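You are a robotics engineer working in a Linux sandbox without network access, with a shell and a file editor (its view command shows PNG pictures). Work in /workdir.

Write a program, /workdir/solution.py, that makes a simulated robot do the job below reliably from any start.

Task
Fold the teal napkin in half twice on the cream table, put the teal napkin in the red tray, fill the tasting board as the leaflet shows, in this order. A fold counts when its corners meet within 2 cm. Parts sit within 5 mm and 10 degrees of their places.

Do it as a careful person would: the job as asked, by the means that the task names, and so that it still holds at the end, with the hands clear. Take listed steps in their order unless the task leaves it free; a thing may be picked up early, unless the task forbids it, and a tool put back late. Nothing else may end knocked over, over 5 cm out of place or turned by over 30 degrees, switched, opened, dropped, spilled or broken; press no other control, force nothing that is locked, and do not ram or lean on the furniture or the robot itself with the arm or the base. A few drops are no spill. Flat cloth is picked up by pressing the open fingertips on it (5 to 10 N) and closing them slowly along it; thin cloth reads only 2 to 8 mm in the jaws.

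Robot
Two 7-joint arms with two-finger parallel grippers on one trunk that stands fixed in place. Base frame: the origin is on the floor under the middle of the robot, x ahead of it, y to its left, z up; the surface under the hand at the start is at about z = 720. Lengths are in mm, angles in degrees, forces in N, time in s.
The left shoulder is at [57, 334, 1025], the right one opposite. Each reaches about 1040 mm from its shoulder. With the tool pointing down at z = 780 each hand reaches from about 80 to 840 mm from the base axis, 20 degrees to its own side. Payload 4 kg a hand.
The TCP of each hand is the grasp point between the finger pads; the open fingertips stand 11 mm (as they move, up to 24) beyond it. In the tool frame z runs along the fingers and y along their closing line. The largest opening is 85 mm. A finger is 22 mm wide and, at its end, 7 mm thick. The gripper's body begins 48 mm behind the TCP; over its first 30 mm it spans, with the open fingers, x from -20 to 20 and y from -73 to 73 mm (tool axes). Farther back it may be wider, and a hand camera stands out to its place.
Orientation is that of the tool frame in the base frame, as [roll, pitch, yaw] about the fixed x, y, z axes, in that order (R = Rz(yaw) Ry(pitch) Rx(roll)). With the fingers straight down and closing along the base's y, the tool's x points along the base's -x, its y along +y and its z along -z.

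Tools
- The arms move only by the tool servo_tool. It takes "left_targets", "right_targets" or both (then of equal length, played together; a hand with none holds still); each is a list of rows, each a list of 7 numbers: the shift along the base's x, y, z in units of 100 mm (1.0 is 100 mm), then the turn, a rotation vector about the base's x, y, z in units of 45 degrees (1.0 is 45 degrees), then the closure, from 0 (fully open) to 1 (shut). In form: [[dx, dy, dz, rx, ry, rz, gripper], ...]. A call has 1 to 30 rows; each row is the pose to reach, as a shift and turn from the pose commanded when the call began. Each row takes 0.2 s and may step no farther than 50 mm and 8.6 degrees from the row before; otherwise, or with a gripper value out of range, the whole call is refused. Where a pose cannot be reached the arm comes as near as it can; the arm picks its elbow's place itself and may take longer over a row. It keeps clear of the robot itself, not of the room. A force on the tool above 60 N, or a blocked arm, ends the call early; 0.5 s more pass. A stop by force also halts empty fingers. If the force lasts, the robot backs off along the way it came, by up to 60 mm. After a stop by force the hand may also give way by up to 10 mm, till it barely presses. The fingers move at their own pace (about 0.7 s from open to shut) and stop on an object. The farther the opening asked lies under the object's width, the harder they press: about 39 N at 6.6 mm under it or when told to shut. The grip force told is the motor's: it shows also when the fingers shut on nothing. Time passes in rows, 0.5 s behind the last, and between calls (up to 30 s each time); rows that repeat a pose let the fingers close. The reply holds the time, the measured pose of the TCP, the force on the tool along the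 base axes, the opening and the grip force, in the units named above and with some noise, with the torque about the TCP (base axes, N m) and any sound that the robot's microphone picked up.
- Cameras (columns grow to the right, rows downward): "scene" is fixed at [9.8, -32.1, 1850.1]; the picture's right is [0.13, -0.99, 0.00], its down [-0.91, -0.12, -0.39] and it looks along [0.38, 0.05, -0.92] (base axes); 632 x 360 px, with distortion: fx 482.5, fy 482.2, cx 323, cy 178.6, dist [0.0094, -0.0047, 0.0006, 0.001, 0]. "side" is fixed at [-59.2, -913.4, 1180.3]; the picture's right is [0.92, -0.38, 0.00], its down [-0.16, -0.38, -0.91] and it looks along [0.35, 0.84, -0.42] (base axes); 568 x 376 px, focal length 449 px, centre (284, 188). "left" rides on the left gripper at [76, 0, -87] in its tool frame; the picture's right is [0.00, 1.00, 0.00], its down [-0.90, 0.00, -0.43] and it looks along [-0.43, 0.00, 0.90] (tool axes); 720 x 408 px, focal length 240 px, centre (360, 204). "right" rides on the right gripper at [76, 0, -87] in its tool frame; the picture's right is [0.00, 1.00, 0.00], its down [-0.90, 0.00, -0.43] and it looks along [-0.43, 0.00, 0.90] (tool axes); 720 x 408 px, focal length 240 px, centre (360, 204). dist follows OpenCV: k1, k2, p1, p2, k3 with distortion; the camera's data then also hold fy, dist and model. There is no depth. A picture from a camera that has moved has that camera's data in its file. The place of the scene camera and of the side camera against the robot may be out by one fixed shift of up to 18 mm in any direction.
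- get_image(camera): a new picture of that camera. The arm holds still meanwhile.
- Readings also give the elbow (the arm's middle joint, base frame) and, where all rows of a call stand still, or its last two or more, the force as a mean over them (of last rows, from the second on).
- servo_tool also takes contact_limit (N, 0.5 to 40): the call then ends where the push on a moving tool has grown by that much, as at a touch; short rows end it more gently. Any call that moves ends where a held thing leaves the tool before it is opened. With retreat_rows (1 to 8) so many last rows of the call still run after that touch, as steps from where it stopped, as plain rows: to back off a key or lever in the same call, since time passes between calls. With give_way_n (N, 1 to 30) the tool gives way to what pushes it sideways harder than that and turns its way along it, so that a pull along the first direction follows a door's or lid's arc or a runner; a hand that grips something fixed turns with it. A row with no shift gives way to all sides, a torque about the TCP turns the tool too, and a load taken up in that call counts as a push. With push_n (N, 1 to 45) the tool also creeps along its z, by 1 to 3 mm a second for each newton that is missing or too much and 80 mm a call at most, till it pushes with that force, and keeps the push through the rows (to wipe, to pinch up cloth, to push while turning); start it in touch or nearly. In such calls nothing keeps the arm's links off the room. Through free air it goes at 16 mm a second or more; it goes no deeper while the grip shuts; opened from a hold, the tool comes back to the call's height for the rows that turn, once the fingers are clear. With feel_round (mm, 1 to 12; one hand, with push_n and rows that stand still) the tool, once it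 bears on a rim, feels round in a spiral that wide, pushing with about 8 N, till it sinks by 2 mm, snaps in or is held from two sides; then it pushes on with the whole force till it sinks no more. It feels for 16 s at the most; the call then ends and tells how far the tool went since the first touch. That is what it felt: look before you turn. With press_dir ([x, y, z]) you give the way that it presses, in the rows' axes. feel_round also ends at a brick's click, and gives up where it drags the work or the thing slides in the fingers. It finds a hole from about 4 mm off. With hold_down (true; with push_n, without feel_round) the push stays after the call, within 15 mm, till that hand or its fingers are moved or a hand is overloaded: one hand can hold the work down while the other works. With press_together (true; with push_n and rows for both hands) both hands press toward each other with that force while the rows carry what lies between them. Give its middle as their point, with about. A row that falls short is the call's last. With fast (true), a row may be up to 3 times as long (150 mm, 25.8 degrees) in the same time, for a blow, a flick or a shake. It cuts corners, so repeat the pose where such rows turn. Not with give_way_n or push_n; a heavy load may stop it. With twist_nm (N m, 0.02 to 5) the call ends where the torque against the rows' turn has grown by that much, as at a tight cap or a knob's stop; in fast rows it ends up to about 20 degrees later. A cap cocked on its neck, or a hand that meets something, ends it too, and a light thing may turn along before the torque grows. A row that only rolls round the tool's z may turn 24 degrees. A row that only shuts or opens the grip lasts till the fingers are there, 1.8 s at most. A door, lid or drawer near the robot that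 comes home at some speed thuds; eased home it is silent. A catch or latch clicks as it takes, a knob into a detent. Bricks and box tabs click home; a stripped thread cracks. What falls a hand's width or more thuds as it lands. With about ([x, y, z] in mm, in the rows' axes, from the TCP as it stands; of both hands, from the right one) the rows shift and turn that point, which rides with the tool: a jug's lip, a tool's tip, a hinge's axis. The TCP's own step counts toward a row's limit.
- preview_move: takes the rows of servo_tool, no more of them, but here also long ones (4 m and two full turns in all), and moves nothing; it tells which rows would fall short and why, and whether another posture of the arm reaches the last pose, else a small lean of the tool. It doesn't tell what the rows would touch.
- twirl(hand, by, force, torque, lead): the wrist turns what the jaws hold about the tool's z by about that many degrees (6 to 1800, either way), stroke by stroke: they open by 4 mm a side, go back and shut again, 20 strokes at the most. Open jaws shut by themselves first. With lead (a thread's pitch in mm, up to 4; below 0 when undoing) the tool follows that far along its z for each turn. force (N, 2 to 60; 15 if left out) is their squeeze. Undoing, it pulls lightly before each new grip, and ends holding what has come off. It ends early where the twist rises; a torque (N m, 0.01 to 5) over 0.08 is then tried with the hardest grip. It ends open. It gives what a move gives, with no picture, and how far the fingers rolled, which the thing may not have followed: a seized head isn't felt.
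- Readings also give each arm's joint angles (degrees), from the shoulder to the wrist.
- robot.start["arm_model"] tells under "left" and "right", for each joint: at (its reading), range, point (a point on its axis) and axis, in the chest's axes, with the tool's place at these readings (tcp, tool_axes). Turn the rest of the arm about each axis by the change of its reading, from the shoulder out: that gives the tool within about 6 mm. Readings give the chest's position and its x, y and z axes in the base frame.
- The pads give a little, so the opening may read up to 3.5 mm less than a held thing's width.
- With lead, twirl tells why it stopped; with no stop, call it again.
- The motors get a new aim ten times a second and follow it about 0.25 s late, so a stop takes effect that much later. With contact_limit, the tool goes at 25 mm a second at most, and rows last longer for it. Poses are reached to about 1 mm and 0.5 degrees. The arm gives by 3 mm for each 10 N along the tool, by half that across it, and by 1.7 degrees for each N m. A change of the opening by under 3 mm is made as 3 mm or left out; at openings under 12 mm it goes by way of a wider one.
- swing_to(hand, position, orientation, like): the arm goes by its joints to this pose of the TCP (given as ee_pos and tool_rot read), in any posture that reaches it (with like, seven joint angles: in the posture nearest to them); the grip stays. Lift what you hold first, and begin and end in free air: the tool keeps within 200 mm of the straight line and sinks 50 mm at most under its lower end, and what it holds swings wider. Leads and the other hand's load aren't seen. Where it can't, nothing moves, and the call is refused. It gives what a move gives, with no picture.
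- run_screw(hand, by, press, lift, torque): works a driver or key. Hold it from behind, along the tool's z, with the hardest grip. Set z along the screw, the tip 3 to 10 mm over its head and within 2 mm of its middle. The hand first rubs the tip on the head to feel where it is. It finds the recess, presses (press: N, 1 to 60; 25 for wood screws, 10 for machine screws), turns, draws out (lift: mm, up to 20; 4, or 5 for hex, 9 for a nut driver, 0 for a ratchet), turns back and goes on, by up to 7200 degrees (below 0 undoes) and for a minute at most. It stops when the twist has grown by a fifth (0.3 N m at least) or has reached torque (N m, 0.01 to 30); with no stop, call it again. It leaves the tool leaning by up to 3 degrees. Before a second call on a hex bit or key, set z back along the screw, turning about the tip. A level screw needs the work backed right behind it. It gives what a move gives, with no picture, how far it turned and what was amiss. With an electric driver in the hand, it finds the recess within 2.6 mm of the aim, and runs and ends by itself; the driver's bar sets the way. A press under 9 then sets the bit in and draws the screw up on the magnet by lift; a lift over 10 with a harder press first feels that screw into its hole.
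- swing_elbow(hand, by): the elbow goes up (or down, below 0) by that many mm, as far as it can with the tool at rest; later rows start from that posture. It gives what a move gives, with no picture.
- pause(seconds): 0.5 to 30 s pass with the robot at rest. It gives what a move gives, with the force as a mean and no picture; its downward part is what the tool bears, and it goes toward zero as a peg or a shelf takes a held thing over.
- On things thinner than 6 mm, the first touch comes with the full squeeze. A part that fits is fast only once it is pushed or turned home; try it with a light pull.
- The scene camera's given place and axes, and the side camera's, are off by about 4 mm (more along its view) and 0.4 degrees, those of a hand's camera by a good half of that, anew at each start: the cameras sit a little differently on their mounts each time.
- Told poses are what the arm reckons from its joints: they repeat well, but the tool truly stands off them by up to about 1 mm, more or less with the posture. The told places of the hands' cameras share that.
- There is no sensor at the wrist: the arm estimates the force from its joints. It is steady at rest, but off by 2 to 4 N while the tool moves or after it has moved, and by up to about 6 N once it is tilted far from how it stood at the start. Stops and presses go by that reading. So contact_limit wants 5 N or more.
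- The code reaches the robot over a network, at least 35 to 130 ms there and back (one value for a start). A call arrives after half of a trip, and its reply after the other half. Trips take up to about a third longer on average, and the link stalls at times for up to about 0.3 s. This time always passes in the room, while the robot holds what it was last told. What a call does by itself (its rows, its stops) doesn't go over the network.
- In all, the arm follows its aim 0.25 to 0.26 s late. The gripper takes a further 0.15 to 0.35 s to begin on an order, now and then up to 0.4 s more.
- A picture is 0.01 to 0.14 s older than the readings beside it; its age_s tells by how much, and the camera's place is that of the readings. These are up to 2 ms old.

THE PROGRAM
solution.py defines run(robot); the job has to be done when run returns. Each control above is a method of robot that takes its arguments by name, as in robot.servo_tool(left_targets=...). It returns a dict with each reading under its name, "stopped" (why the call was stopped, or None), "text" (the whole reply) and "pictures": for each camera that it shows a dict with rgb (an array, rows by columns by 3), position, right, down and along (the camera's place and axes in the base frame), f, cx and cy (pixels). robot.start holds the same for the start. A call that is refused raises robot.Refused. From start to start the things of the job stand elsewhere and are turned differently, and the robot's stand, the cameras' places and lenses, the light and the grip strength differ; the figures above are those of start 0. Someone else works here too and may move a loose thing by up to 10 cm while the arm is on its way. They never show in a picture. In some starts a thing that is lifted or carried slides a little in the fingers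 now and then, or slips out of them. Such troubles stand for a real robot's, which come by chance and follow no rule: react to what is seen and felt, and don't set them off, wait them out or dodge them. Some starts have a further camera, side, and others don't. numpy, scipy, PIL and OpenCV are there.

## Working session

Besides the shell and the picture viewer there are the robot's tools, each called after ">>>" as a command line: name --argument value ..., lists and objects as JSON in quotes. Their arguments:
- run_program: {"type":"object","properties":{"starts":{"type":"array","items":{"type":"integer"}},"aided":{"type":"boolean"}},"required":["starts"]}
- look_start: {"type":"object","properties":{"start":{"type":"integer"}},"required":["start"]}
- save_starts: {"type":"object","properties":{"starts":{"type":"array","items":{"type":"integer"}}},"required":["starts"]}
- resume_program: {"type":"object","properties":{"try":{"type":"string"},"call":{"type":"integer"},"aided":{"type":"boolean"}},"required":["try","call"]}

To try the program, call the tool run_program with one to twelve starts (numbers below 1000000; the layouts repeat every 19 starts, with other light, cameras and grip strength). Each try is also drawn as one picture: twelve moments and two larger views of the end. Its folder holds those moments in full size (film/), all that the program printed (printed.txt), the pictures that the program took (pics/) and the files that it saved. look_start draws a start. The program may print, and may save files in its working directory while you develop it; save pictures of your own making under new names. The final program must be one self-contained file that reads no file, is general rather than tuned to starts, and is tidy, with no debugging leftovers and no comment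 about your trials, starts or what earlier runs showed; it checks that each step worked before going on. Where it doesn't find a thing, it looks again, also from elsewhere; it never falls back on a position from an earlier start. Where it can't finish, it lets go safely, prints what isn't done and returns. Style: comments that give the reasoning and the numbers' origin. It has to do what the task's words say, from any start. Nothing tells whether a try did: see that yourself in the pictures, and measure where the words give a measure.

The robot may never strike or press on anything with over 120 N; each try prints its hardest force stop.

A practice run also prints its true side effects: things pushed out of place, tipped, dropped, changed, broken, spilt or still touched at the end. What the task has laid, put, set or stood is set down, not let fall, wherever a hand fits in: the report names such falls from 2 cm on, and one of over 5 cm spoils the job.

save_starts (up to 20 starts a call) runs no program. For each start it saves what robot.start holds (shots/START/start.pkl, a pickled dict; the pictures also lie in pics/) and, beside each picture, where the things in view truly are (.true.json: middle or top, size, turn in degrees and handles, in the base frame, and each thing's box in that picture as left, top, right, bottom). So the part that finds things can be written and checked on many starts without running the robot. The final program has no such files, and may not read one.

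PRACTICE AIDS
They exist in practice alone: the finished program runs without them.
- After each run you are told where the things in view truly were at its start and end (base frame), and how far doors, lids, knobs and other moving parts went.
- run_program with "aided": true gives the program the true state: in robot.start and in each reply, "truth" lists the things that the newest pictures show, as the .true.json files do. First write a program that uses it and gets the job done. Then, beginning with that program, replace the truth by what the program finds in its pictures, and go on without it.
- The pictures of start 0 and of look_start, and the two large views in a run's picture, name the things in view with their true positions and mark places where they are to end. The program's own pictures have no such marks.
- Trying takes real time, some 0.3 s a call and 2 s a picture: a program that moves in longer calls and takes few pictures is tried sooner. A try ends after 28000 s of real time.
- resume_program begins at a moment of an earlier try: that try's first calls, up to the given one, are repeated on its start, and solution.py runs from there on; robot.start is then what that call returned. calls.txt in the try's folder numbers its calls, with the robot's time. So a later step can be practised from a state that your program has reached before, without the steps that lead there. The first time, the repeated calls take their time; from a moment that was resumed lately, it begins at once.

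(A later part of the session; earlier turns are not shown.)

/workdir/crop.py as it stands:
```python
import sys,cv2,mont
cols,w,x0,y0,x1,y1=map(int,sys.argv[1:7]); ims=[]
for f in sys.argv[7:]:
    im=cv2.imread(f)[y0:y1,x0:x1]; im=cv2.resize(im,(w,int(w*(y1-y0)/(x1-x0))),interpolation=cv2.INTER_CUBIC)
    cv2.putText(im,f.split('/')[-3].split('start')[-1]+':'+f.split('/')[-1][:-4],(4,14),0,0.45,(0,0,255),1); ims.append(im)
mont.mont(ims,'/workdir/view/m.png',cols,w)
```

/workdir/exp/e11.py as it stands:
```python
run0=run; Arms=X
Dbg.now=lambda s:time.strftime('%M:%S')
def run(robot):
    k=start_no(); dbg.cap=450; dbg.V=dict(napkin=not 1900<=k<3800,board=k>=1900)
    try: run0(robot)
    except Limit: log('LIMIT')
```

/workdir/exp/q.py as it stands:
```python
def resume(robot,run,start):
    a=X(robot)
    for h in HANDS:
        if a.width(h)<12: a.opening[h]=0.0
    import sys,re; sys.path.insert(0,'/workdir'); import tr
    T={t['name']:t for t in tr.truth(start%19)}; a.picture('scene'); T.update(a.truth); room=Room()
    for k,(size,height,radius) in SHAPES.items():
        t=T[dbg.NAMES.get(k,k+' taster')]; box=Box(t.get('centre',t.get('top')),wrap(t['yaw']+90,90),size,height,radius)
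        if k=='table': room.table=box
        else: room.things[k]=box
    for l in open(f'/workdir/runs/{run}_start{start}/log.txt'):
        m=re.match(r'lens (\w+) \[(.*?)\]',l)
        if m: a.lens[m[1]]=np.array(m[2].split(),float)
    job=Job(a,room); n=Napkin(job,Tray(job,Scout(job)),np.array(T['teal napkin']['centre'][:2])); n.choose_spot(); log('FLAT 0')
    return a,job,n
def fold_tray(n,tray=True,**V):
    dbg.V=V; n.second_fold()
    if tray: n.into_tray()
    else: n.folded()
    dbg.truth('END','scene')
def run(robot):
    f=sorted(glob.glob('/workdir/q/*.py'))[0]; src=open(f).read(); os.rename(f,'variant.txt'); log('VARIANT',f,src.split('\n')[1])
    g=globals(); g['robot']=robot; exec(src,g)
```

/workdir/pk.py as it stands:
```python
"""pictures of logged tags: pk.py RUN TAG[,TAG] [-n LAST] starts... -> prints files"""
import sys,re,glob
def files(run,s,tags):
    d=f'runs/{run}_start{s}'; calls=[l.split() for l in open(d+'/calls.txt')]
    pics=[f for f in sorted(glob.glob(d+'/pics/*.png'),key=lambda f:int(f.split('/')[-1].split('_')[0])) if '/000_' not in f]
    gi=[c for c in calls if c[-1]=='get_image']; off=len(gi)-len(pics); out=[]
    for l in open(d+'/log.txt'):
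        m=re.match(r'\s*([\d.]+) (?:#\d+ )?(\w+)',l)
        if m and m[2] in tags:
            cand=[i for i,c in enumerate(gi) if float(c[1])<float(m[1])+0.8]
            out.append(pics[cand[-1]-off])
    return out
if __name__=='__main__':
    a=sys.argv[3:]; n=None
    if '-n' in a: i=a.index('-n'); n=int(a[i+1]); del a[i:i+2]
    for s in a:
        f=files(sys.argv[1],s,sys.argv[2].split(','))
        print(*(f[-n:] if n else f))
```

View /workdir/view/m.png

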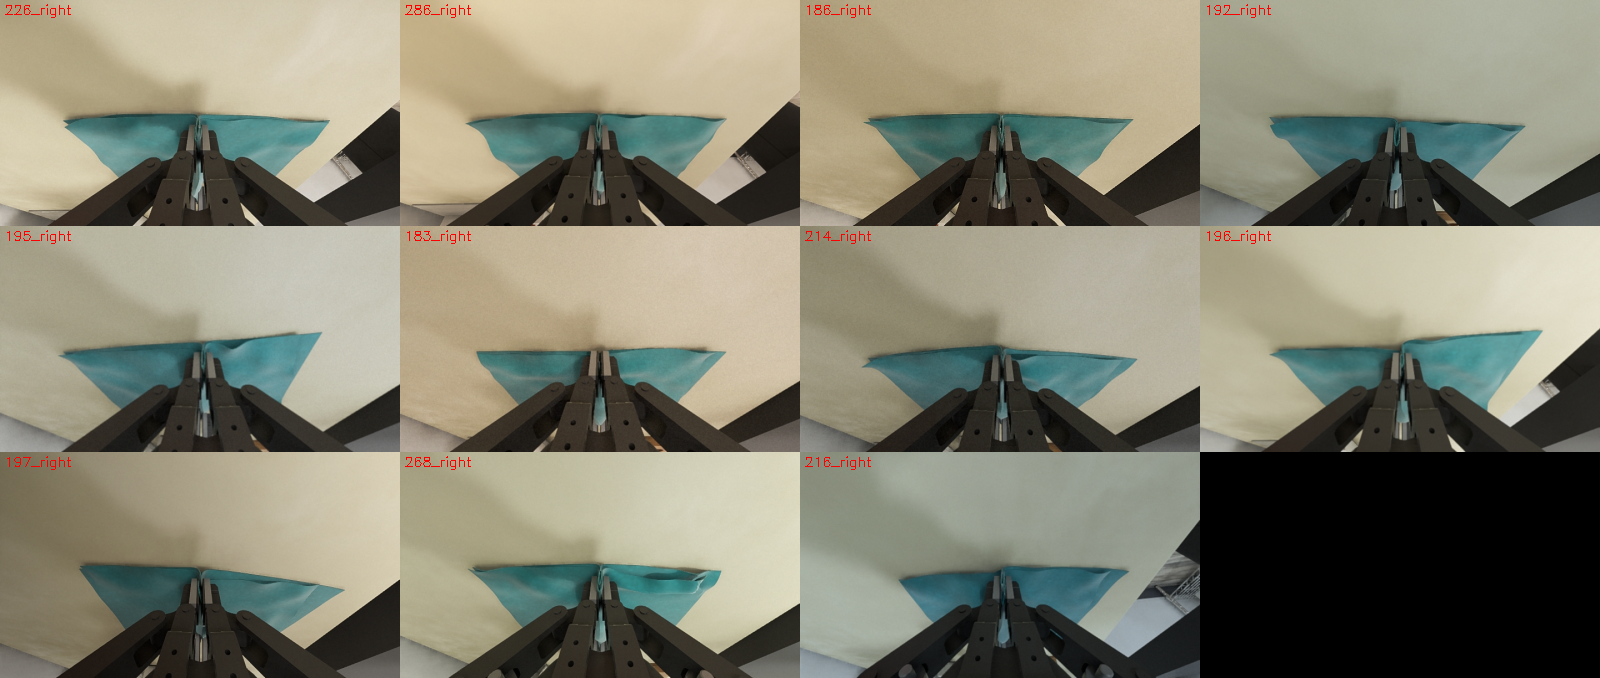

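```bash
cd /workdir && python3 crop.py 3 530 230 185 490 285 $(python3 pk.py 063 pinched -n 1 93 96 99 88 89 90 91 92 94 95 97); for s in 93 88 89 90 91 92 94 95 97; do echo $s; grep -E "#[0-9]+ (pinched|hang|dipped|dragged)" runs/063_start$s/log.txt | tail -4 | cut -d' ' -f3-16 | tr -d ' ' ; done
```

```text
93
pinched[[395,-239,722],[639,-248,731],[644,-251,724],[394,-241,721]]d
hang[[293,-254,779],[318,-253,779],[307,-255,773],[292,-253,776]]d
dipped[[270,-253,627],[293,-252,627],[285,-254,621],[270,-252,624]]d
dragged[[416,-253,727],[423,-255,721],[417,-254,722],[415,-254,726]]d
88
pinched[[568,-128,727],[323,-111,725],[318,-113,722],[570,-133,721]]d
hang[[199,-140,777],[169,-123,781],[173,-126,770],[178,-144,776]]d
dipped[[195,-101,628],[164,-93,688],[158,-97,656],[182,-98,623]]d
dragged[[368,-146,721],[358,-112,726],[353,-126,727],[366,-148,731]]d
89
pinched[[586,-236,727],[360,-243,724],[339,-241,721],[586,-235,721]]d
hang[[192,-254,761],[162,-253,815],[173,-252,787],[165,-244,760]]d
dipped[[186,-250,609],[162,-262,681],[168,-254,635],[165,-254,609]]d
dragged[[351,-258,721],[399,-258,726],[377,-258,724],[349,-256,726]]d
90
pinched[[571,-203,722],[337,-199,727],[320,-193,721],[571,-203,721]]d
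hang[[189,-199,767],[171,-206,795],[175,-201,770],[176,-203,772]]d
dipped[[173,-200,617],[158,-215,656],[156,-199,619],[158,-199,621]]d
dragged[[359,-203,721],[378,-213,727],[357,-205,727],[359,-202,725]]d
91
pinched[[586,-236,731],[324,-227,722],[308,-225,721],[587,-237,721]]d
hang[[207,-234,757],[182,-241,771],[189,-238,749],[191,-230,754]]d
dipped[[216,-232,721],[155,-244,622],[177,-239,600],[218,-205,621]]d
dragged[[456,-227,721],[354,-240,722],[337,-236,724],[341,-223,724]]d
92
pinched[[592,-223,728],[362,-229,724],[346,-230,722],[588,-222,721]]d
hang[[280,-220,774],[249,-244,797],[254,-238,771],[264,-214,774]]d
dipped[[252,-220,623],[215,-243,647],[225,-238,620],[238,-215,624]]d
dragged[[373,-221,721],[384,-246,722],[367,-246,722],[374,-217,722]]d
94
pinched[[560,-238,724],[325,-203,721],[293,-193,722],[567,-232,721]]d
hang[[212,-239,785],[202,-218,785],[200,-199,746],[210,-231,778]]d
dipped[[186,-239,635],[176,-218,635],[176,-198,596],[185,-231,628]]d
dragged[[370,-238,721],[360,-220,723],[326,-205,723],[360,-228,722]]d
95
pinched[[328,-223,721],[574,-238,721],[573,-240,725],[347,-225,729]]d
hang[[176,-238,772],[175,-230,769],[193,-241,775],[166,-238,796]]d
dipped[[167,-240,622],[165,-232,617],[179,-241,624],[159,-243,645]]d
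dragged[[358,-237,724],[358,-234,724],[362,-238,721],[376,-242,729]]d
97
pinched[[613,-148,727],[399,-120,723],[381,-116,724],[620,-146,721]]d
hang[[325,-153,789],[293,-153,801],[290,-148,777],[303,-144,779]]d
dipped[[297,-152,638],[267,-153,651],[262,-147,627],[275,-142,628]]d
dragged[[432,-150,721],[434,-152,725],[415,-149,727],[420,-145,725]]d
```

View /workdir/view/m.png

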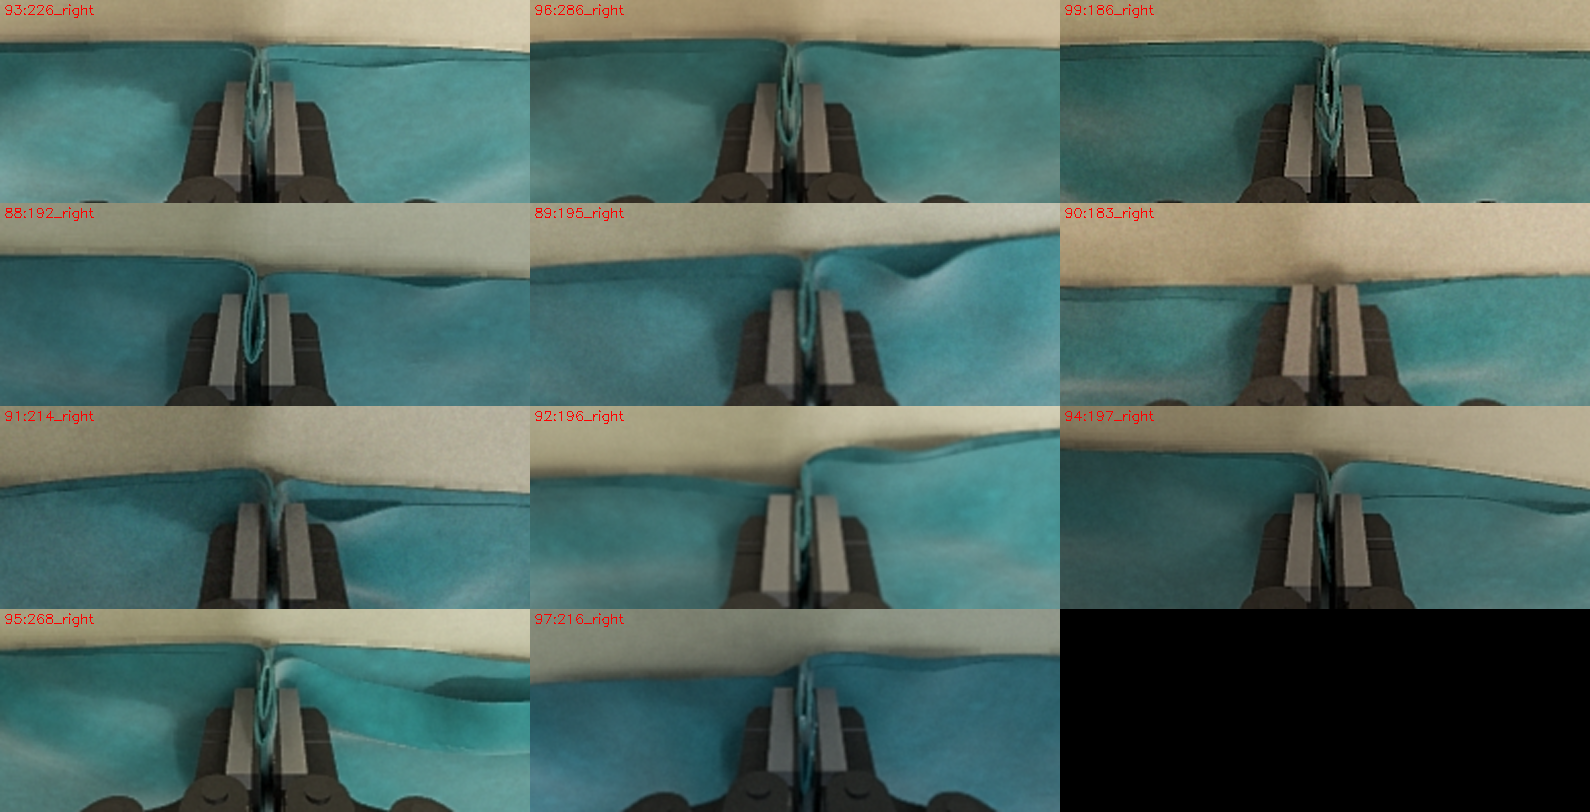

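```bash
cd /workdir; for r in 058 059 060 061; do cat runs/${r}_start57/variant.txt | tail -1; grep -E "stage|pinched \[" runs/${r}_start57/log.txt | cut -d' ' -f3-16 | tr -d ' '; done; python3 crop.py 3 530 130 130 590 330 $(python3 pk.py 061 stage,pinched 57) $(python3 pk.py 060 stage 57 | cut -d' ' -f1)
```

```text
fold_tray(n,tent=[(25,0),(40,0),(40,15),(55,15),(55,0)],by='corner')
stage[[595,-208,727],[305,-196,729],[304,-200,724],[600,-209,721]]d
stage[[589,-204,727],[311,-191,729],[310,-195,724],[593,-205,721]]d
stage[[588,-203,727],[314,-191,728],[313,-194,724],[593,-204,721]]d
stage[[580,-200,727],[324,-188,728],[322,-192,724],[585,-201,721]]d
stage[[580,-200,727],[324,-188,728],[323,-192,724],[584,-201,721]]d
pinched[[554,-223,726],[358,-197,727],[354,-199,722],[557,-224,721]]d
staged[[629,-176,721],[605,-174,736],[638,-173,729],[638,-180,723]]d
fold_tray(n,tent=[(25,0)],R=(60,15),air=3,stretch=3,by='corner')
stage[[597,-205,727],[303,-195,729],[302,-199,724],[601,-205,721]]d
pinched[[573,-226,727],[320,-210,728],[317,-213,724],[578,-227,721]]d
staged[[623,-193,721],[628,-169,725],[627,-163,724],[631,-195,722]]d
fold_tray(n,False,tent=[(25,0)],R=(60,15),air=3,stretch=5)
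stage[[597,-205,727],[303,-195,729],[302,-198,724],[601,-206,721]]d
stage[[585,-209,727],[313,-200,728],[310,-202,724],[590,-210,721]]d
stage[[575,-250,726],[314,-211,729],[311,-211,723],[583,-229,721]]d
pinched[[570,-263,726],[324,-235,729],[321,-235,724],[578,-241,721]]d
fold_tray(n,False,tent=[(25,0)],R=(60,15),air=4,stretch=5)
stage[[597,-205,727],[303,-195,729],[302,-199,724],[601,-205,721]]d
stage[[577,-217,727],[321,-206,728],[317,-208,724],[582,-217,721]]d
stage[[578,-217,727],[320,-205,729],[316,-208,724],[582,-217,721]]d
stage[[572,-226,727],[326,-214,730],[322,-217,724],[576,-226,721]]d
pinched[[572,-235,727],[325,-219,729],[321,-222,724],[576,-235,721]]d
```

View /workdir/view/m.png

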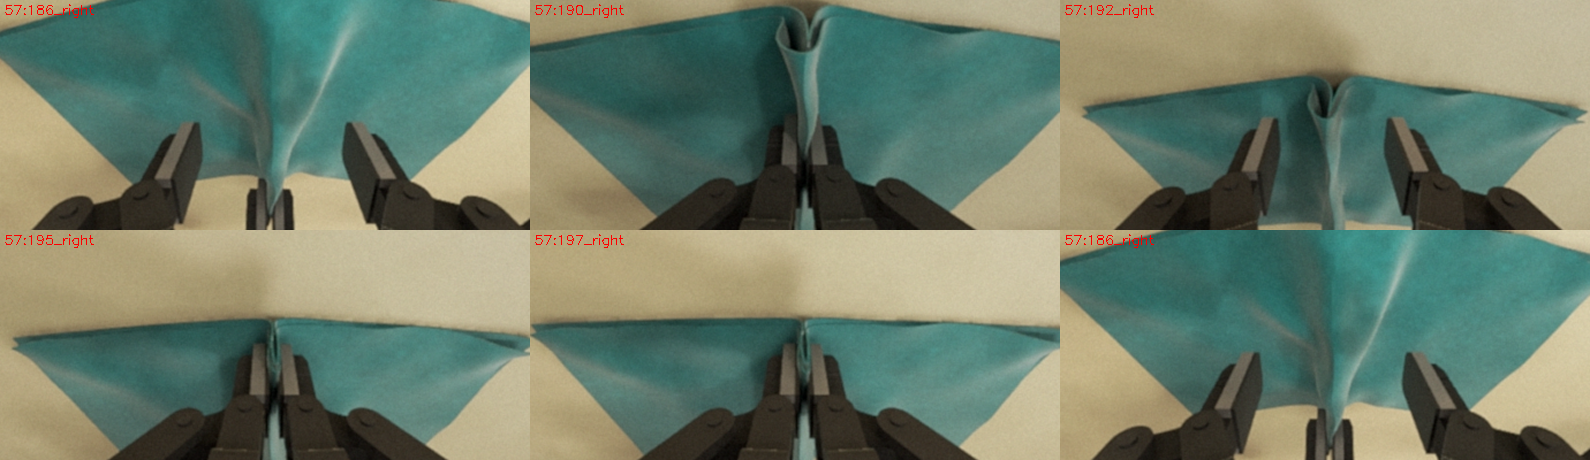

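```bash
cd /workdir && wc -l src/*.py exp/common.py exp/e11.py exp/q.py && cat src/a_motion.py src/b_room.py
```

```text
   373 src/a_motion.py
   206 src/b_room.py
   195 src/c_find.py
   124 src/d_outline.py
   250 src/e_cloth.py
   448 src/f_napkin.py
    80 src/f_tray.py
   302 src/g_parts.py
    43 src/h_run.py
    63 exp/common.py
     6 exp/e11.py
    23 exp/q.py
  2113 total
from collections import namedtuple
from functools import cached_property, partial

import cv2
import numpy as np
from scipy import ndimage, optimize
from scipy.spatial.transform import Rotation

HANDS = ("left", "right")
OTHER = {"left": "right", "right": "left"}
UP = np.array([0.0, 0.0, 1.0])
FULL_OPEN = 85.0
HAND_CAMERA = np.array([76.0, 0.0, -87.0])   # in the tool's axes


class GiveUp(Exception):
    """A step that cannot be finished; the message says why."""


class Setback(GiveUp):
    """A step that went wrong, but may work when it is tried afresh."""


# ---------------------------------------------------------------- geometry

def unit(v):
    v = np.asarray(v, float)
    return v / max(np.linalg.norm(v), 1e-9)


def norm(v):
    return float(np.linalg.norm(v))


def heading(degrees):
    return np.array([np.cos(np.radians(degrees)), np.sin(np.radians(degrees))])


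def bearing(v):
    return float(np.degrees(np.arctan2(v[1], v[0])))


def perp(v):
    return np.array([-v[1], v[0]])


def wrap(angle, period=360.0):
    return (angle + period / 2) % period - period / 2


def at(xy, z):
    return np.array([xy[0], xy[1], z], float)


def tip_reach(opening):
    """How far the fingertips stand beyond the TCP: 11 mm open, 24 mm shut, on the arc of a 57 mm link."""
    return np.sqrt(57.15 ** 2 - (opening / 2 - 5.5) ** 2) - 32.55


# ------------------------------------------------------------------ motion

class Pose:
    """A hand's aim: TCP, yaw about the vertical, lean and jaw opening.

    At yaw 0 the fingers point down and close along y, and the hand camera looks along +x. The yaw is not wrapped,
    since the last joint is not endless. `lean` is the level direction in which the fingers point, times the
    degrees by which they do so.
    """

    def __init__(self, p, yaw, lean=(0.0, 0.0), opening=FULL_OPEN):
        self.p, self.yaw, self.opening = np.array(p, float), float(yaw), float(opening)
        self.lean = np.array(lean, float)

    def but(self, **changes):
        return Pose(**{**vars(self), **changes})

    def shifted(self, by):
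        return self.but(p=self.p + by)

    def turned(self, by):
        """Turned about the vertical, so that what the hand holds upright stays so."""
        return self.but(yaw=self.yaw + by, lean=norm(self.lean) * heading(bearing(self.lean) + by))

    def towards(self, other, t):
        return Pose(**{k: v + t * (getattr(other, k) - v) for k, v in vars(self).items()})

    @property
    def axes(self):
        tilt = Rotation.from_rotvec([self.lean[1], -self.lean[0], 0.0], degrees=True)
        return (tilt * Rotation.from_euler("z", self.yaw, degrees=True)).as_matrix() @ np.diag([-1.0, 1.0, -1.0])


class Arms:
    """The robot's tools in terms of absolute poses."""

    SHOULDER = {"left": np.array([57.0, 334.0, 1025.0]), "right": np.array([57.0, -334.0, 1025.0])}
    UPPER_ARM, FOREARM, WRIST_BACK = 421.0, 314.0, 310.0   # from the arm model; the last runs from the wrist joint to the TCP
    WRIST_RANGE = (280.0, 715.0)   # shoulder to wrist joint: 260 mm folded up and 734 mm stretched, less margins

    def __init__(self, robot):
        self.robot, self.reply = robot, robot.start
        self.yaw, self.opening = {}, {}
        self.lens = {hand: np.zeros(3) for hand in HANDS}   # how far each camera sits off its told place, in its axes
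        for hand in HANDS:
            self.unwrap_yaw(hand)
            self.opening[hand] = min(self.width(hand), FULL_OPEN) if self.squeeze(hand) < 10 else 0.0

    def width(self, hand):
        return self.reply[hand + "_grip_width"]

    def squeeze(self, hand):
        return self.reply[hand + "_finger_force"]

    def force(self, hand):
        return np.array(self.reply.get(hand + "_mean force", self.reply[hand + "_wrist_force"]), float)

    def pose(self, hand):
        """The measured pose, with the opening that was last asked for."""
        axes = Rotation.from_euler("xyz", self.reply[hand + "_tool_rot"], degrees=True).as_matrix()
        lean = unit(axes[:2, 2]) * np.degrees(np.arccos(np.clip(-axes[2, 2], -1, 1)))
        turn = Pose(np.zeros(3), 0.0, lean).axes.T @ axes
        yaw = self.yaw[hand] + wrap(-bearing(turn[:2, 0]) - self.yaw[hand])
        return Pose(self.reply[hand + "_ee_pos"], yaw, lean, self.opening[hand])

    def overreach(self, hand, pose):
        """The vector by which the wrist would have to lie beyond its range."""
        arm = pose.p - self.WRIST_BACK * pose.axes[:, 2] - self.SHOULDER[hand]
        return unit(arm) * (norm(arm) - np.clip(norm(arm), *self.WRIST_RANGE))

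    def wrist_bend(self, hand, pose):
        """The angle between the forearm and the tool when the elbow is up."""
        arm = pose.p - self.WRIST_BACK * pose.axes[:, 2] - self.SHOULDER[hand]
        way, length = unit(arm), np.clip(norm(arm), *self.WRIST_RANGE)
        along = (length ** 2 + self.FOREARM ** 2 - self.UPPER_ARM ** 2) / (2 * length * self.FOREARM)
        forearm = along * way + np.sqrt(1 - along ** 2) * unit(way * way[2] - UP)
        return float(np.degrees(np.arccos(forearm @ pose.axes[:, 2])))

    def reaches(self, hand, pose):
        return not self.overreach(hand, pose).any() and self.wrist_bend(hand, pose) < 110   # that joint ends at 117

    def middle_yaw(self, hand, place):
        """The yaw at which the last joint is in the middle of its range: the camera then faces the shoulder."""
        return bearing(place[:2] - self.SHOULDER[hand][:2]) + (180.0 if hand == "left" else -180.0)

    def unwrap_yaw(self, hand):
        joint = self.reply[hand + "_joint angles"][6]
        middle = self.middle_yaw(hand, np.array(self.reply[hand + "_ee_pos"]))
        self.yaw[hand] = middle - joint if hand == "left" else middle + joint

    def allowed_yaw(self, hand, place, yaw, period=360.0, near=None):
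        """Of the yaws that equal `yaw` up to `period`, the one nearest to `near` that the last joint has room for."""
        middle = self.middle_yaw(hand, place)
        near = self.yaw[hand] if near is None else near
        options = middle + wrap(yaw - middle, period) + period * np.arange(-180 // period - 1, 180 // period + 2)
        return float(min(options, key=lambda y: abs(y - near) + 100 * max(abs(y - middle) - 160, 0)))

    def call(self, tool, **arguments):
        try:
            self.reply = getattr(self.robot, tool)(**arguments)
        except self.robot.Refused as why:
            raise Setback(f"the robot refused a move: {why}") from None
        return self.reply

    def picture(self, hand):
        return View(self.robot.get_image(camera=hand)["pictures"][hand], self.width(hand), self.lens[hand])

    def play(self, rows, **options):
        """Plays one pose per row for each hand in `rows`; returns why it was stopped, or None."""
        base = {hand: self.pose(hand) for hand in rows}
        count = len(next(iter(rows.values())))
        first = 0
        while first < count:
            # A call takes 30 rows, and its turns must stay under half a revolution to be unambiguous.
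            last = first + 1
            while last < min(first + 30, count) and all(abs(rows[h][last].yaw - base[h].yaw) < 150 for h in rows):
                last += 1
            targets = {}
            for hand, poses in rows.items():
                targets[hand + "_targets"] = [self._row(base[hand], pose) for pose in poses[first:last]]
                base[hand] = poses[last - 1]
                self.yaw[hand], self.opening[hand] = base[hand].yaw, base[hand].opening
            stopped = self.call("servo_tool", **targets, **options)["stopped"]
            if stopped:
                return stopped
            if not options and any(norm(self.pose(hand).p - base[hand].p) > 12 for hand in rows):
                return "the arm fell short of its aim"
            first = last
        return None

    @staticmethod
    def _row(base, pose):
        turn = Rotation.from_matrix(pose.axes @ base.axes.T).as_rotvec(degrees=True)
        closure = np.clip(1 - pose.opening / FULL_OPEN, 0, 1)
        return [float(v) for v in (*(pose.p - base.p) / 100, *turn / 45, closure)]

    def move(self, ways, step=40.0, rest=0, again=True, **options):
        """Moves each hand in `ways` through its poses in straight lines, `step` mm a row, then rests some rows."""
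        ways = {hand: way if isinstance(way, list) else [way] for hand, way in ways.items()}
        now = {hand: self.pose(hand) for hand in ways}
        rows = {hand: [] for hand in ways}
        for goals in zip(*ways.values()):
            goals = dict(zip(ways, goals))
            count = 1
            for hand, goal in goals.items():
                turn = np.hypot(goal.yaw - now[hand].yaw, norm(goal.lean - now[hand].lean))
                count = max(count, int(np.ceil(norm(goal.p - now[hand].p) / step)), int(np.ceil(turn / 7.5)))
            for hand, goal in goals.items():
                rows[hand] += [now[hand].towards(goal, (i + 1) / count) for i in range(count)]
            now = goals
        stopped = self.play({hand: poses + poses[-1:] * rest for hand, poses in rows.items()}, **options)
        if stopped and again and "would meet" in self.reply["text"]:
            # The elbows drift as the hands turn. At their highest, each is on its own side again.
            for hand in HANDS:
                self.call("swing_elbow", hand=hand, by=300)
            now = {hand: self.pose(hand) for hand in rows}
            reached = np.argmin(np.sum([[norm(pose.p - now[hand].p) + abs(pose.yaw - now[hand].yaw) for pose in rows[hand]]
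                                        for hand in rows], axis=0))
            return self.move({hand: poses[reached:] for hand, poses in rows.items()}, step, rest, False, **options)
        return stopped


# ------------------------------------------------------------------ vision

# Each colour's middle and spread in `tint`, as red less green, blue less green, and green.
COLOURS = {
    "table": ((0.0, -0.02, -0.1), (0.05, 0.07, 0.6)),
    "white": ((-0.04, 0.17, -0.1), (0.06, 0.1, 0.5)),
    "wood": ((0.26, -0.24, -0.6), (0.14, 0.15, 0.9)),
    "red": ((0.9, 0.07, -0.9), (0.33, 0.25, 0.9)),
    "vanilla": ((0.0, -0.06, 0.0), (0.05, 0.09, 0.4)),
    "strawberry": ((0.3, 0.19, -0.25), (0.17, 0.1, 0.5)),
    "chocolate": ((0.24, -0.03, -1.05), (0.15, 0.1, 0.5)),
    "number": ((0.45, -0.65, -0.4), (0.22, 0.35, 0.6)),
    "wafer": ((0.2, -0.4, -0.5), (0.15, 0.22, 1.0)),
    "spoon": ((-0.8, 0.12, -0.3), (0.45, 0.3, 0.9)),
}


class View:
    """A picture with its camera: goes between pixels and places in the base frame."""

    def __init__(self, picture, opening=None, shift=(0.0, 0.0, 0.0)):
        self.rgb, self.opening, self.shades = np.asarray(picture["rgb"], np.uint8), opening, {}
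        self.axes = np.array([picture["right"], picture["down"], picture["along"]], float)
        self.position = np.array(picture["position"], float) + shift @ self.axes
        self.matrix = np.array([[picture["f"], 0, picture["cx"]],
                                [0, picture.get("fy", picture["f"]), picture["cy"]], [0, 0, 1]], float)
        # cx and cy count from the picture's corner, array indices from the middle of the first pixel.
        self.matrix[:2, 2] -= 0.5
        self.dist = np.array(picture.get("dist", np.zeros(5)), float)

    def pixels(self, points):
        local = (np.asarray(points, float) - self.position) @ self.axes.T
        depth = np.maximum(local[..., 2], 1e-3)
        x, y = np.clip(local[..., 0] / depth, -3, 3), np.clip(local[..., 1] / depth, -3, 3)
        k1, k2, p1, p2, k3 = self.dist
        r2 = x * x + y * y
        radial = 1 + r2 * (k1 + r2 * (k2 + r2 * k3))
        x, y = x * radial + 2 * p1 * x * y + p2 * (r2 + 2 * x * x), y * radial + p1 * (r2 + 2 * y * y) + 2 * p2 * x * y
        return np.stack([self.matrix[0, 2] + self.matrix[0, 0] * x, self.matrix[1, 2] + self.matrix[1, 1] * y], -1)

    def rays(self, pixels):
        pixels = np.asarray(pixels, float)
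        flat = cv2.undistortPoints(pixels.reshape(-1, 1, 2), self.matrix, self.dist).reshape(pixels.shape)
        return np.concatenate([flat, np.ones_like(flat[..., :1])], -1) @ self.axes

    def on_plane(self, pixels, z):
        """The x and y at which the pixels' rays meet the level plane at height z."""
        rays = self.rays(pixels)
        return self.position[:2] + rays[..., :2] * ((z - self.position[2]) / np.minimum(rays[..., 2:], -1e-3))

    def sample(self, points, image=None):
        """The picture (or an image of its size) at an array of places; 0 outside it."""
        where = self.pixels(points).astype(np.float32)
        return cv2.remap(self.rgb if image is None else image, where[..., 0], where[..., 1], cv2.INTER_LINEAR)

    @cached_property
    def clear(self):
        """1 where the picture shows the room, 0 where a hand camera sees its own fingers."""
        rows, columns = np.indices(self.rgb.shape[:2])
        if self.opening is None:
            return np.ones(rows.shape, np.float32)
        # The fingertips are 120 mm from the lens, so 2 px to the mm; their links slope away down the picture.
        aside = np.abs(columns - self.matrix[0, 2]) - self.opening
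        tips = 222 + 15 * (self.opening / FULL_OPEN) ** 3
        fingers = (aside > -10) & (rows > tips + 0.5 * np.maximum(aside - 45, 0))
        return (~fingers & (rows < 365)).astype(np.float32)

    @cached_property
    def logs(self):
        """Log of red, green and blue: differences of these do not change with the brightness."""
        return np.log(cv2.GaussianBlur(self.rgb.astype(np.float32), (0, 0), 0.7) + 8)

    @cached_property
    def tint(self):
        """`logs` less those of the table, which takes out the light's and the camera's colour cast."""
        logs = self.logs[::6, ::6]
        places = self.on_plane(6.0 * np.moveaxis(np.indices(logs.shape[:2])[::-1], 0, -1), TABLE)
        red, blue = logs[..., 0] - logs[..., 1], logs[..., 2] - logs[..., 1]
        cream = (self.clear[::6, ::6] > 0) & (logs[..., 1] > np.log(70)) & (np.abs(red - 0.08) < 0.2) & (blue > -0.55)
        cream &= (np.abs(places[..., 0] - 540) < 270) & (np.abs(places[..., 1]) < 550)
        return self.logs - (np.median(logs[cream], axis=0) if cream.sum() > 30 else np.float32([5.25, 5.2, 5.0]))

    @cached_property
    def teal(self):
        """About 0.85 on teal things and 0.25 in their sheen; 0.1 on grey ones, 0 on the table."""
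        return self.tint @ np.array([-1, 0.5, 0.5], np.float32)

    def shade(self, name):
        """How well, from 0 to 1, each pixel fits a colour, an "edge" or a small "dark" spot, or does "not"."""
        if name not in self.shades:
            green = self.tint[..., 1]
            if name.startswith("not "):
                fit = 1 - self.shade(name[4:])
            elif name == "dark":
                disc = cv2.getStructuringElement(cv2.MORPH_ELLIPSE, (25, 25))
                fit = cv2.morphologyEx(green, cv2.MORPH_BLACKHAT, disc) / 0.5 - 0.2
            elif name == "edge":
                smooth = cv2.GaussianBlur(self.tint, (0, 0), 1.0)
                fit = cv2.morphologyEx(smooth, cv2.MORPH_GRADIENT, np.ones((3, 3))).max(-1) / 0.09 - 0.35
            else:
                middle, spread = np.float32(COLOURS[name])
                colour = np.stack([self.tint[..., 0] - green, self.tint[..., 2] - green, green], -1)
                fit = 2 - np.sum(((colour - middle) / spread) ** 2, axis=-1)
            self.shades[name] = np.clip(fit, 0, 1) * self.shows(name)
        return self.shades[name]

    def shows(self, name):
        """1 where a shade can be judged; the napkin may hide the red of the tray."""
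        return self.clear * (self.teal < 0.2) if name.endswith("red") else self.clear

    def hole(self, mouth, radius, within=6.0):
        """Where the dark hole lies that is expected at the place `mouth`; None if there is none."""
        steps = np.arange(-within - radius - 3, within + radius + 3.1, 0.2)
        patch = mouth + np.stack(np.meshgrid(steps, steps, [0.0], indexing="ij"), -1)[:, :, 0]
        light, clear = self.sample(patch, self.logs[..., 0]), self.sample(patch, self.clear)
        reach = round((radius + 2.5) / 0.2)
        distance = 0.2 * np.hypot(*np.mgrid[-reach:reach + 1, -reach:reach + 1])
        inside, around = distance < radius, (distance >= radius) & (distance < radius + 2.5)
        # One side of a hole's wall is lit. Cutting off the deepest black keeps the other side from pulling the fit over.
        light = np.maximum(light, np.percentile(light, 60) - 0.6)
        contrast = cv2.matchTemplate(light, np.float32(around / around.sum() - inside / inside.sum()), cv2.TM_CCORR)
        contrast[cv2.matchTemplate(clear, np.float32(inside / inside.sum()), cv2.TM_CCORR) < 0.99] = 0
        best = np.unravel_index(np.argmax(contrast), contrast.shape)
        found = patch[best[0] + reach, best[1] + reach]
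        dbg.contrast = contrast.max()  #D
        return found if contrast.max() > 0.15 and norm(found - mouth) < within else None

    def peg_end(self, foot, radius):
        """Where a held peg ends that is expected to end at the place `foot`, before bare table; None if nowhere."""
        # Cast on the level of its end, the peg is a band that runs away from the camera.
        towards, steps = unit((self.position - foot)[:2]), np.arange(-18, 18, 0.2)
        patch = foot[:2] + steps[:, None, None] * towards + steps[None, :, None] * perp(towards)
        tint = self.sample(np.dstack([patch, np.full(patch.shape[:2], foot[2])]), self.tint)
        hue = tint[..., ::2] - tint[..., 1:2]
        band = (np.linalg.norm(hue - np.median(hue, axis=(0, 1)), axis=-1) > 0.15) & (np.abs(steps) < 9)
        last = np.argmax(0.2 * band.sum(1) < 2.6)
        if last < 10:
            return None
        end = band[max(last - 35, 0):last].sum(0)
        dbg.band = 0.2 * end.sum() / 35  #D
        return at(foot[:2] + (steps[last] - radius) * towards + (end @ steps) / end.sum() * perp(towards), foot[2])

    def covered_by(self, box, slanted=False):
        """The pixels that a box takes up; a slanted one is a wedge that rises along its first axis."""
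        foot = box.corners()
        points = [at(p, TABLE) for p in foot] + [at(p, TABLE + box.height) for p in (foot[1:3] if slanted else foot)]
        points = np.array([a + t * (b - a) for a in points for b in points for t in np.linspace(0, 0.5, 6)])
        points = points[(points - self.position) @ self.axes[2] > 20]
        mask = np.zeros(self.rgb.shape[:2], np.uint8)
        if len(points) > 2:
            cv2.fillConvexPoly(mask, cv2.convexHull(self.pixels(points).astype(np.int32)), 1)
        return mask > 0


# -------------------------------------------------------------------- room

TABLE = 720.0        # height of the table top
TIP = 24.0           # fingertips beyond the TCP at openings under 40 mm
FLAVOURS = ("vanilla", "strawberry", "chocolate")   # the leaflet's order, from left to right


class Box:
    """An upright prism on the table: a turned rectangle, its outline grown by `radius`, `height` mm tall."""

    def __init__(self, centre, yaw, size, height, radius=0.0):
        self.centre, self.yaw, self.size = np.array(centre[:2], float), float(yaw), np.array(size, float)
        self.height, self.radius = height, radius

    @property
    def axes(self):
        return np.array([heading(self.yaw), heading(self.yaw + 90)])

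    def place(self, local):
        return self.centre + np.asarray(local, float) @ self.axes

    def local(self, xy):
        return (np.asarray(xy, float)[..., :2] - self.centre) @ self.axes.T

    def corners(self):
        return self.place(np.array([[-1, -1], [1, -1], [1, 1], [-1, 1]]) * self.size / 2)

    def distance(self, points):
        """From places (x, y) to the footprint, below 0 inside it; from places (x, y, z) to the solid."""
        points = np.asarray(points, float)
        over = np.abs(self.local(points)) - self.size / 2
        flat = np.linalg.norm(np.maximum(over, 0), axis=-1) + np.minimum(over.max(-1), 0) - self.radius
        if points.shape[-1] == 2:
            return flat
        above = points[..., 2] - TABLE - self.height
        return np.where(above > 0, np.hypot(np.maximum(flat, 0), above), np.maximum(flat, above))


def hand_balls(pose):
    """Balls (centres, radii) that enclose a hand, with its camera and wrist."""
    half, reach = pose.opening / 2, tip_reach(pose.opening)
    balls = [(0, 0, z, 48) for z in (-100, -150, -200, -250, -310)]
    balls += [(76, 0, -87, 27), (55, 25, -195, 36), (55, -25, -195, 36), (-55, 0, -140, 25)]
    for side in (1, -1):
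        balls += [(x, side * (half + 3.5), reach - z, 5) for x in (-6, 6) for z in (5, 15, 25)]
        balls += [(0, side * (half + 12), reach - 45, 15), (0, side * (0.5 * half + 33), reach - 65, 17),
                  (0, side * (0.2 * half + 46), -68, 20)]
    balls = np.array(balls, float)
    return pose.p + balls[:, :3] @ pose.axes.T, balls[:, 3]


def hands_gap(one, other):
    (p, r), (q, s) = hand_balls(one), hand_balls(other)
    return float(np.min(np.linalg.norm(p[:, None] - q, axis=2) - r[:, None] - s))


class Room:
    """What is known to stand on the table."""

    def __init__(self):
        self.table = None
        self.things = {}            # name: Box
        self.slots = dict(SLOTS)    # the pegs that are still in the rack

    @property
    def near_edge(self):
        """The x of the table's edge on the robot's side."""
        return self.table.corners()[0, 0]

    def solids(self, without=()):
        solids = []
        for name, box in self.things.items():
            if name == "leaflet":
                # It leans back, so it is taken as a flight of steps.
                for i in range(8):
                    step = Box(box.place([box.size[0] * i / 16, 0]), box.yaw, box.size * [1 - i / 8, 1], 0)
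                    step.height = box.height * (i + 1) / 8
                    solids.append(step)
            elif name == "tray" and name not in without:
                solids += [Box(box.place(112 * heading(90 * k)), box.yaw + 90 * k, (6, 226), box.height) for k in range(4)]
            elif name not in without:
                solids.append(box)
        return solids

    def gap(self, points, without=()):
        return np.min([np.full(np.shape(points)[:-1], 999.0)] + [box.distance(points) for box in self.solids(without)], axis=0)

    def hand_gap(self, pose, without=()):
        centres, radii = hand_balls(pose)
        wall = self.table.corners()[1, 0] - centres[:, 0]
        return float(np.min(np.minimum(self.gap(centres, without), wall) - radii))


class Job:
    """The arms, the room, and the moves that need both."""

    def __init__(self, arms, room):
        self.arms, self.room = arms, room
        self.loads = {}   # for a hand that carries a part: how far that hangs below the TCP, and its radius

    def leaning(self, hand, point, beyond, yaw, opening, level=False):
        """The pose that has `point` on its axis, `beyond` mm past the TCP, and leans only as far as reach needs.

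        With `level` it leans about the closing line alone, so that both fingertips stay equally high.
        """
        way = unit(self.arms.overreach(hand, Pose(point + beyond * UP, yaw))[:2])
        if level:
            way = heading(yaw) * np.sign(heading(yaw) @ way)
        for degrees in range(0, 46, 3):
            pose = Pose(point, yaw, way * degrees, opening)
            pose.p = point - beyond * pose.axes[:, 2]
            if self.arms.reaches(hand, pose):
                break
        return pose

    def fingertips_at(self, hand, point, yaw, opening, level=False):
        return self.leaning(hand, point, TIP, yaw, opening, level)

    def in_reach(self, hand, pose):
        """The pose, leaning about its fingertips if the arm could not reach it otherwise."""
        if self.arms.reaches(hand, pose):
            return pose
        return self.fingertips_at(hand, pose.p + TIP * pose.axes[:, 2], pose.yaw, pose.opening)

    def camera_over(self, hand, xy, height, yaw):
        """A pose whose camera is `height` above the table and has xy in the middle of what the fingers leave free."""
        # The camera is 76 mm to the side of the TCP and 87 mm above it; that middle is 9 degrees off the tool's axis.
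        return self.leaning(hand, at(xy + (76 - 0.15 * height) * heading(yaw), TABLE), height - 87, yaw, FULL_OPEN)

    def gap(self, hand, pose, without=()):
        """A pose's clearance from the room and, less a margin, from the other hand."""
        return min(self.room.hand_gap(pose, without), hands_gap(pose, self.arms.pose(OTHER[hand])) - 20)

    def route(self, hand, goal, without=()):
        """The way up, across and down to `goal`, high enough for the hand and for its load."""
        now, (below, load_radius) = self.arms.pose(hand), self.loads.get(hand, (0.0, 0.0))
        if hand in self.loads:
            goal = goal.but(opening=now.opening)
        start, end = now.but(p=at(now.p, 0), opening=goal.opening), goal.but(p=at(goal.p, 0))
        way = [start.towards(end, t) for t in np.linspace(0, 1, 25)]
        centres, radii = map(np.concatenate, zip(*map(hand_balls, way)))
        centres = np.concatenate([centres, [pose.p - below * UP for pose in way]])
        radii = np.concatenate([radii, np.full(len(way), load_radius)])
        height = max(now.p[2], goal.p[2])
        while height < 1080 and np.min(self.room.gap(centres + height * UP, without) - radii) < 15:
            height += 10
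        start, end = (pose.shifted(height * UP) for pose in (start, end))
        if hand not in self.loads:
            start, end = (pose if self.arms.wrist_bend(hand, pose) < 105 else pose.but(lean=(0, 0)) for pose in (start, end))
        return [pose.shifted(-self.arms.overreach(hand, pose)) for pose in (start, end)] + [goal]

    def travel(self, hand, goal, without=()):
        """Goes to `goal`; if the other hand is idle and near the way, that one is parked first."""
        start, end, goal = self.route(hand, goal, without)
        other = self.arms.pose(OTHER[hand])
        if OTHER[hand] not in self.loads and other.opening > 30 and other.p[2] > TABLE + 120:
            if min(hands_gap(pose, other) for pose in (start.towards(end, 0.5), end, goal)) < 70:
                self.park(OTHER[hand])
        self.go({hand: [start, end, goal]}, step=32 if hand in self.loads else 45)

    def go(self, ways, **options):
        stopped = self.arms.move(ways, **options)
        if stopped:
            raise Setback(stopped)

    @staticmethod
    def retry(action, recover, times=3):
        for attempt in range(times):
            try:
                if attempt:
                    recover()
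                return action()
            except Setback as why:
                dbg.log('SETBACK', why)  #D
                reason = str(why)
        raise GiveUp(reason)

    def lift(self, hand):
        """Takes a hand straight up, out of whatever it was at; unless it has a load, it opens a little first."""
        now = self.arms.pose(hand)
        if hand not in self.loads:
            now.opening = min(max(self.arms.width(hand) + 15, now.opening), FULL_OPEN)
            self.arms.move({hand: now}, rest=2)
        if now.p[2] < TABLE + 180:
            self.arms.move({hand: now.shifted(70 * UP)}, step=20)

    def straighten(self, hand):
        """Brings an arm that is in free air to its usual posture, with the elbow up."""
        side = 1 if hand == "left" else -1
        self.arms.call("swing_to", hand=hand, position=[340, side * 400 - 70, 1050], orientation=[180, 0, -90 * side],
                       like=[0, 20, -10, 90, 5, 70, 80])
        self.arms.unwrap_yaw(hand)

    def view(self, hand, xy, height, yaw):
        self.travel(hand, self.camera_over(hand, xy, height, yaw))
        return self.arms.picture(hand)

    def park(self, hand):
        """Takes a hand up and to its own side, out of the other arm's way and of its camera's view."""
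        side = 1 if hand == "left" else -1
        goal = Pose([340, side * 400 - 70, 1050], side * 90)
        if norm(self.arms.pose(hand).p - goal.p) > 20 and self.arms.move({hand: self.route(hand, goal)}, step=45):
            self.lift(hand)
            self.straighten(hand)
```

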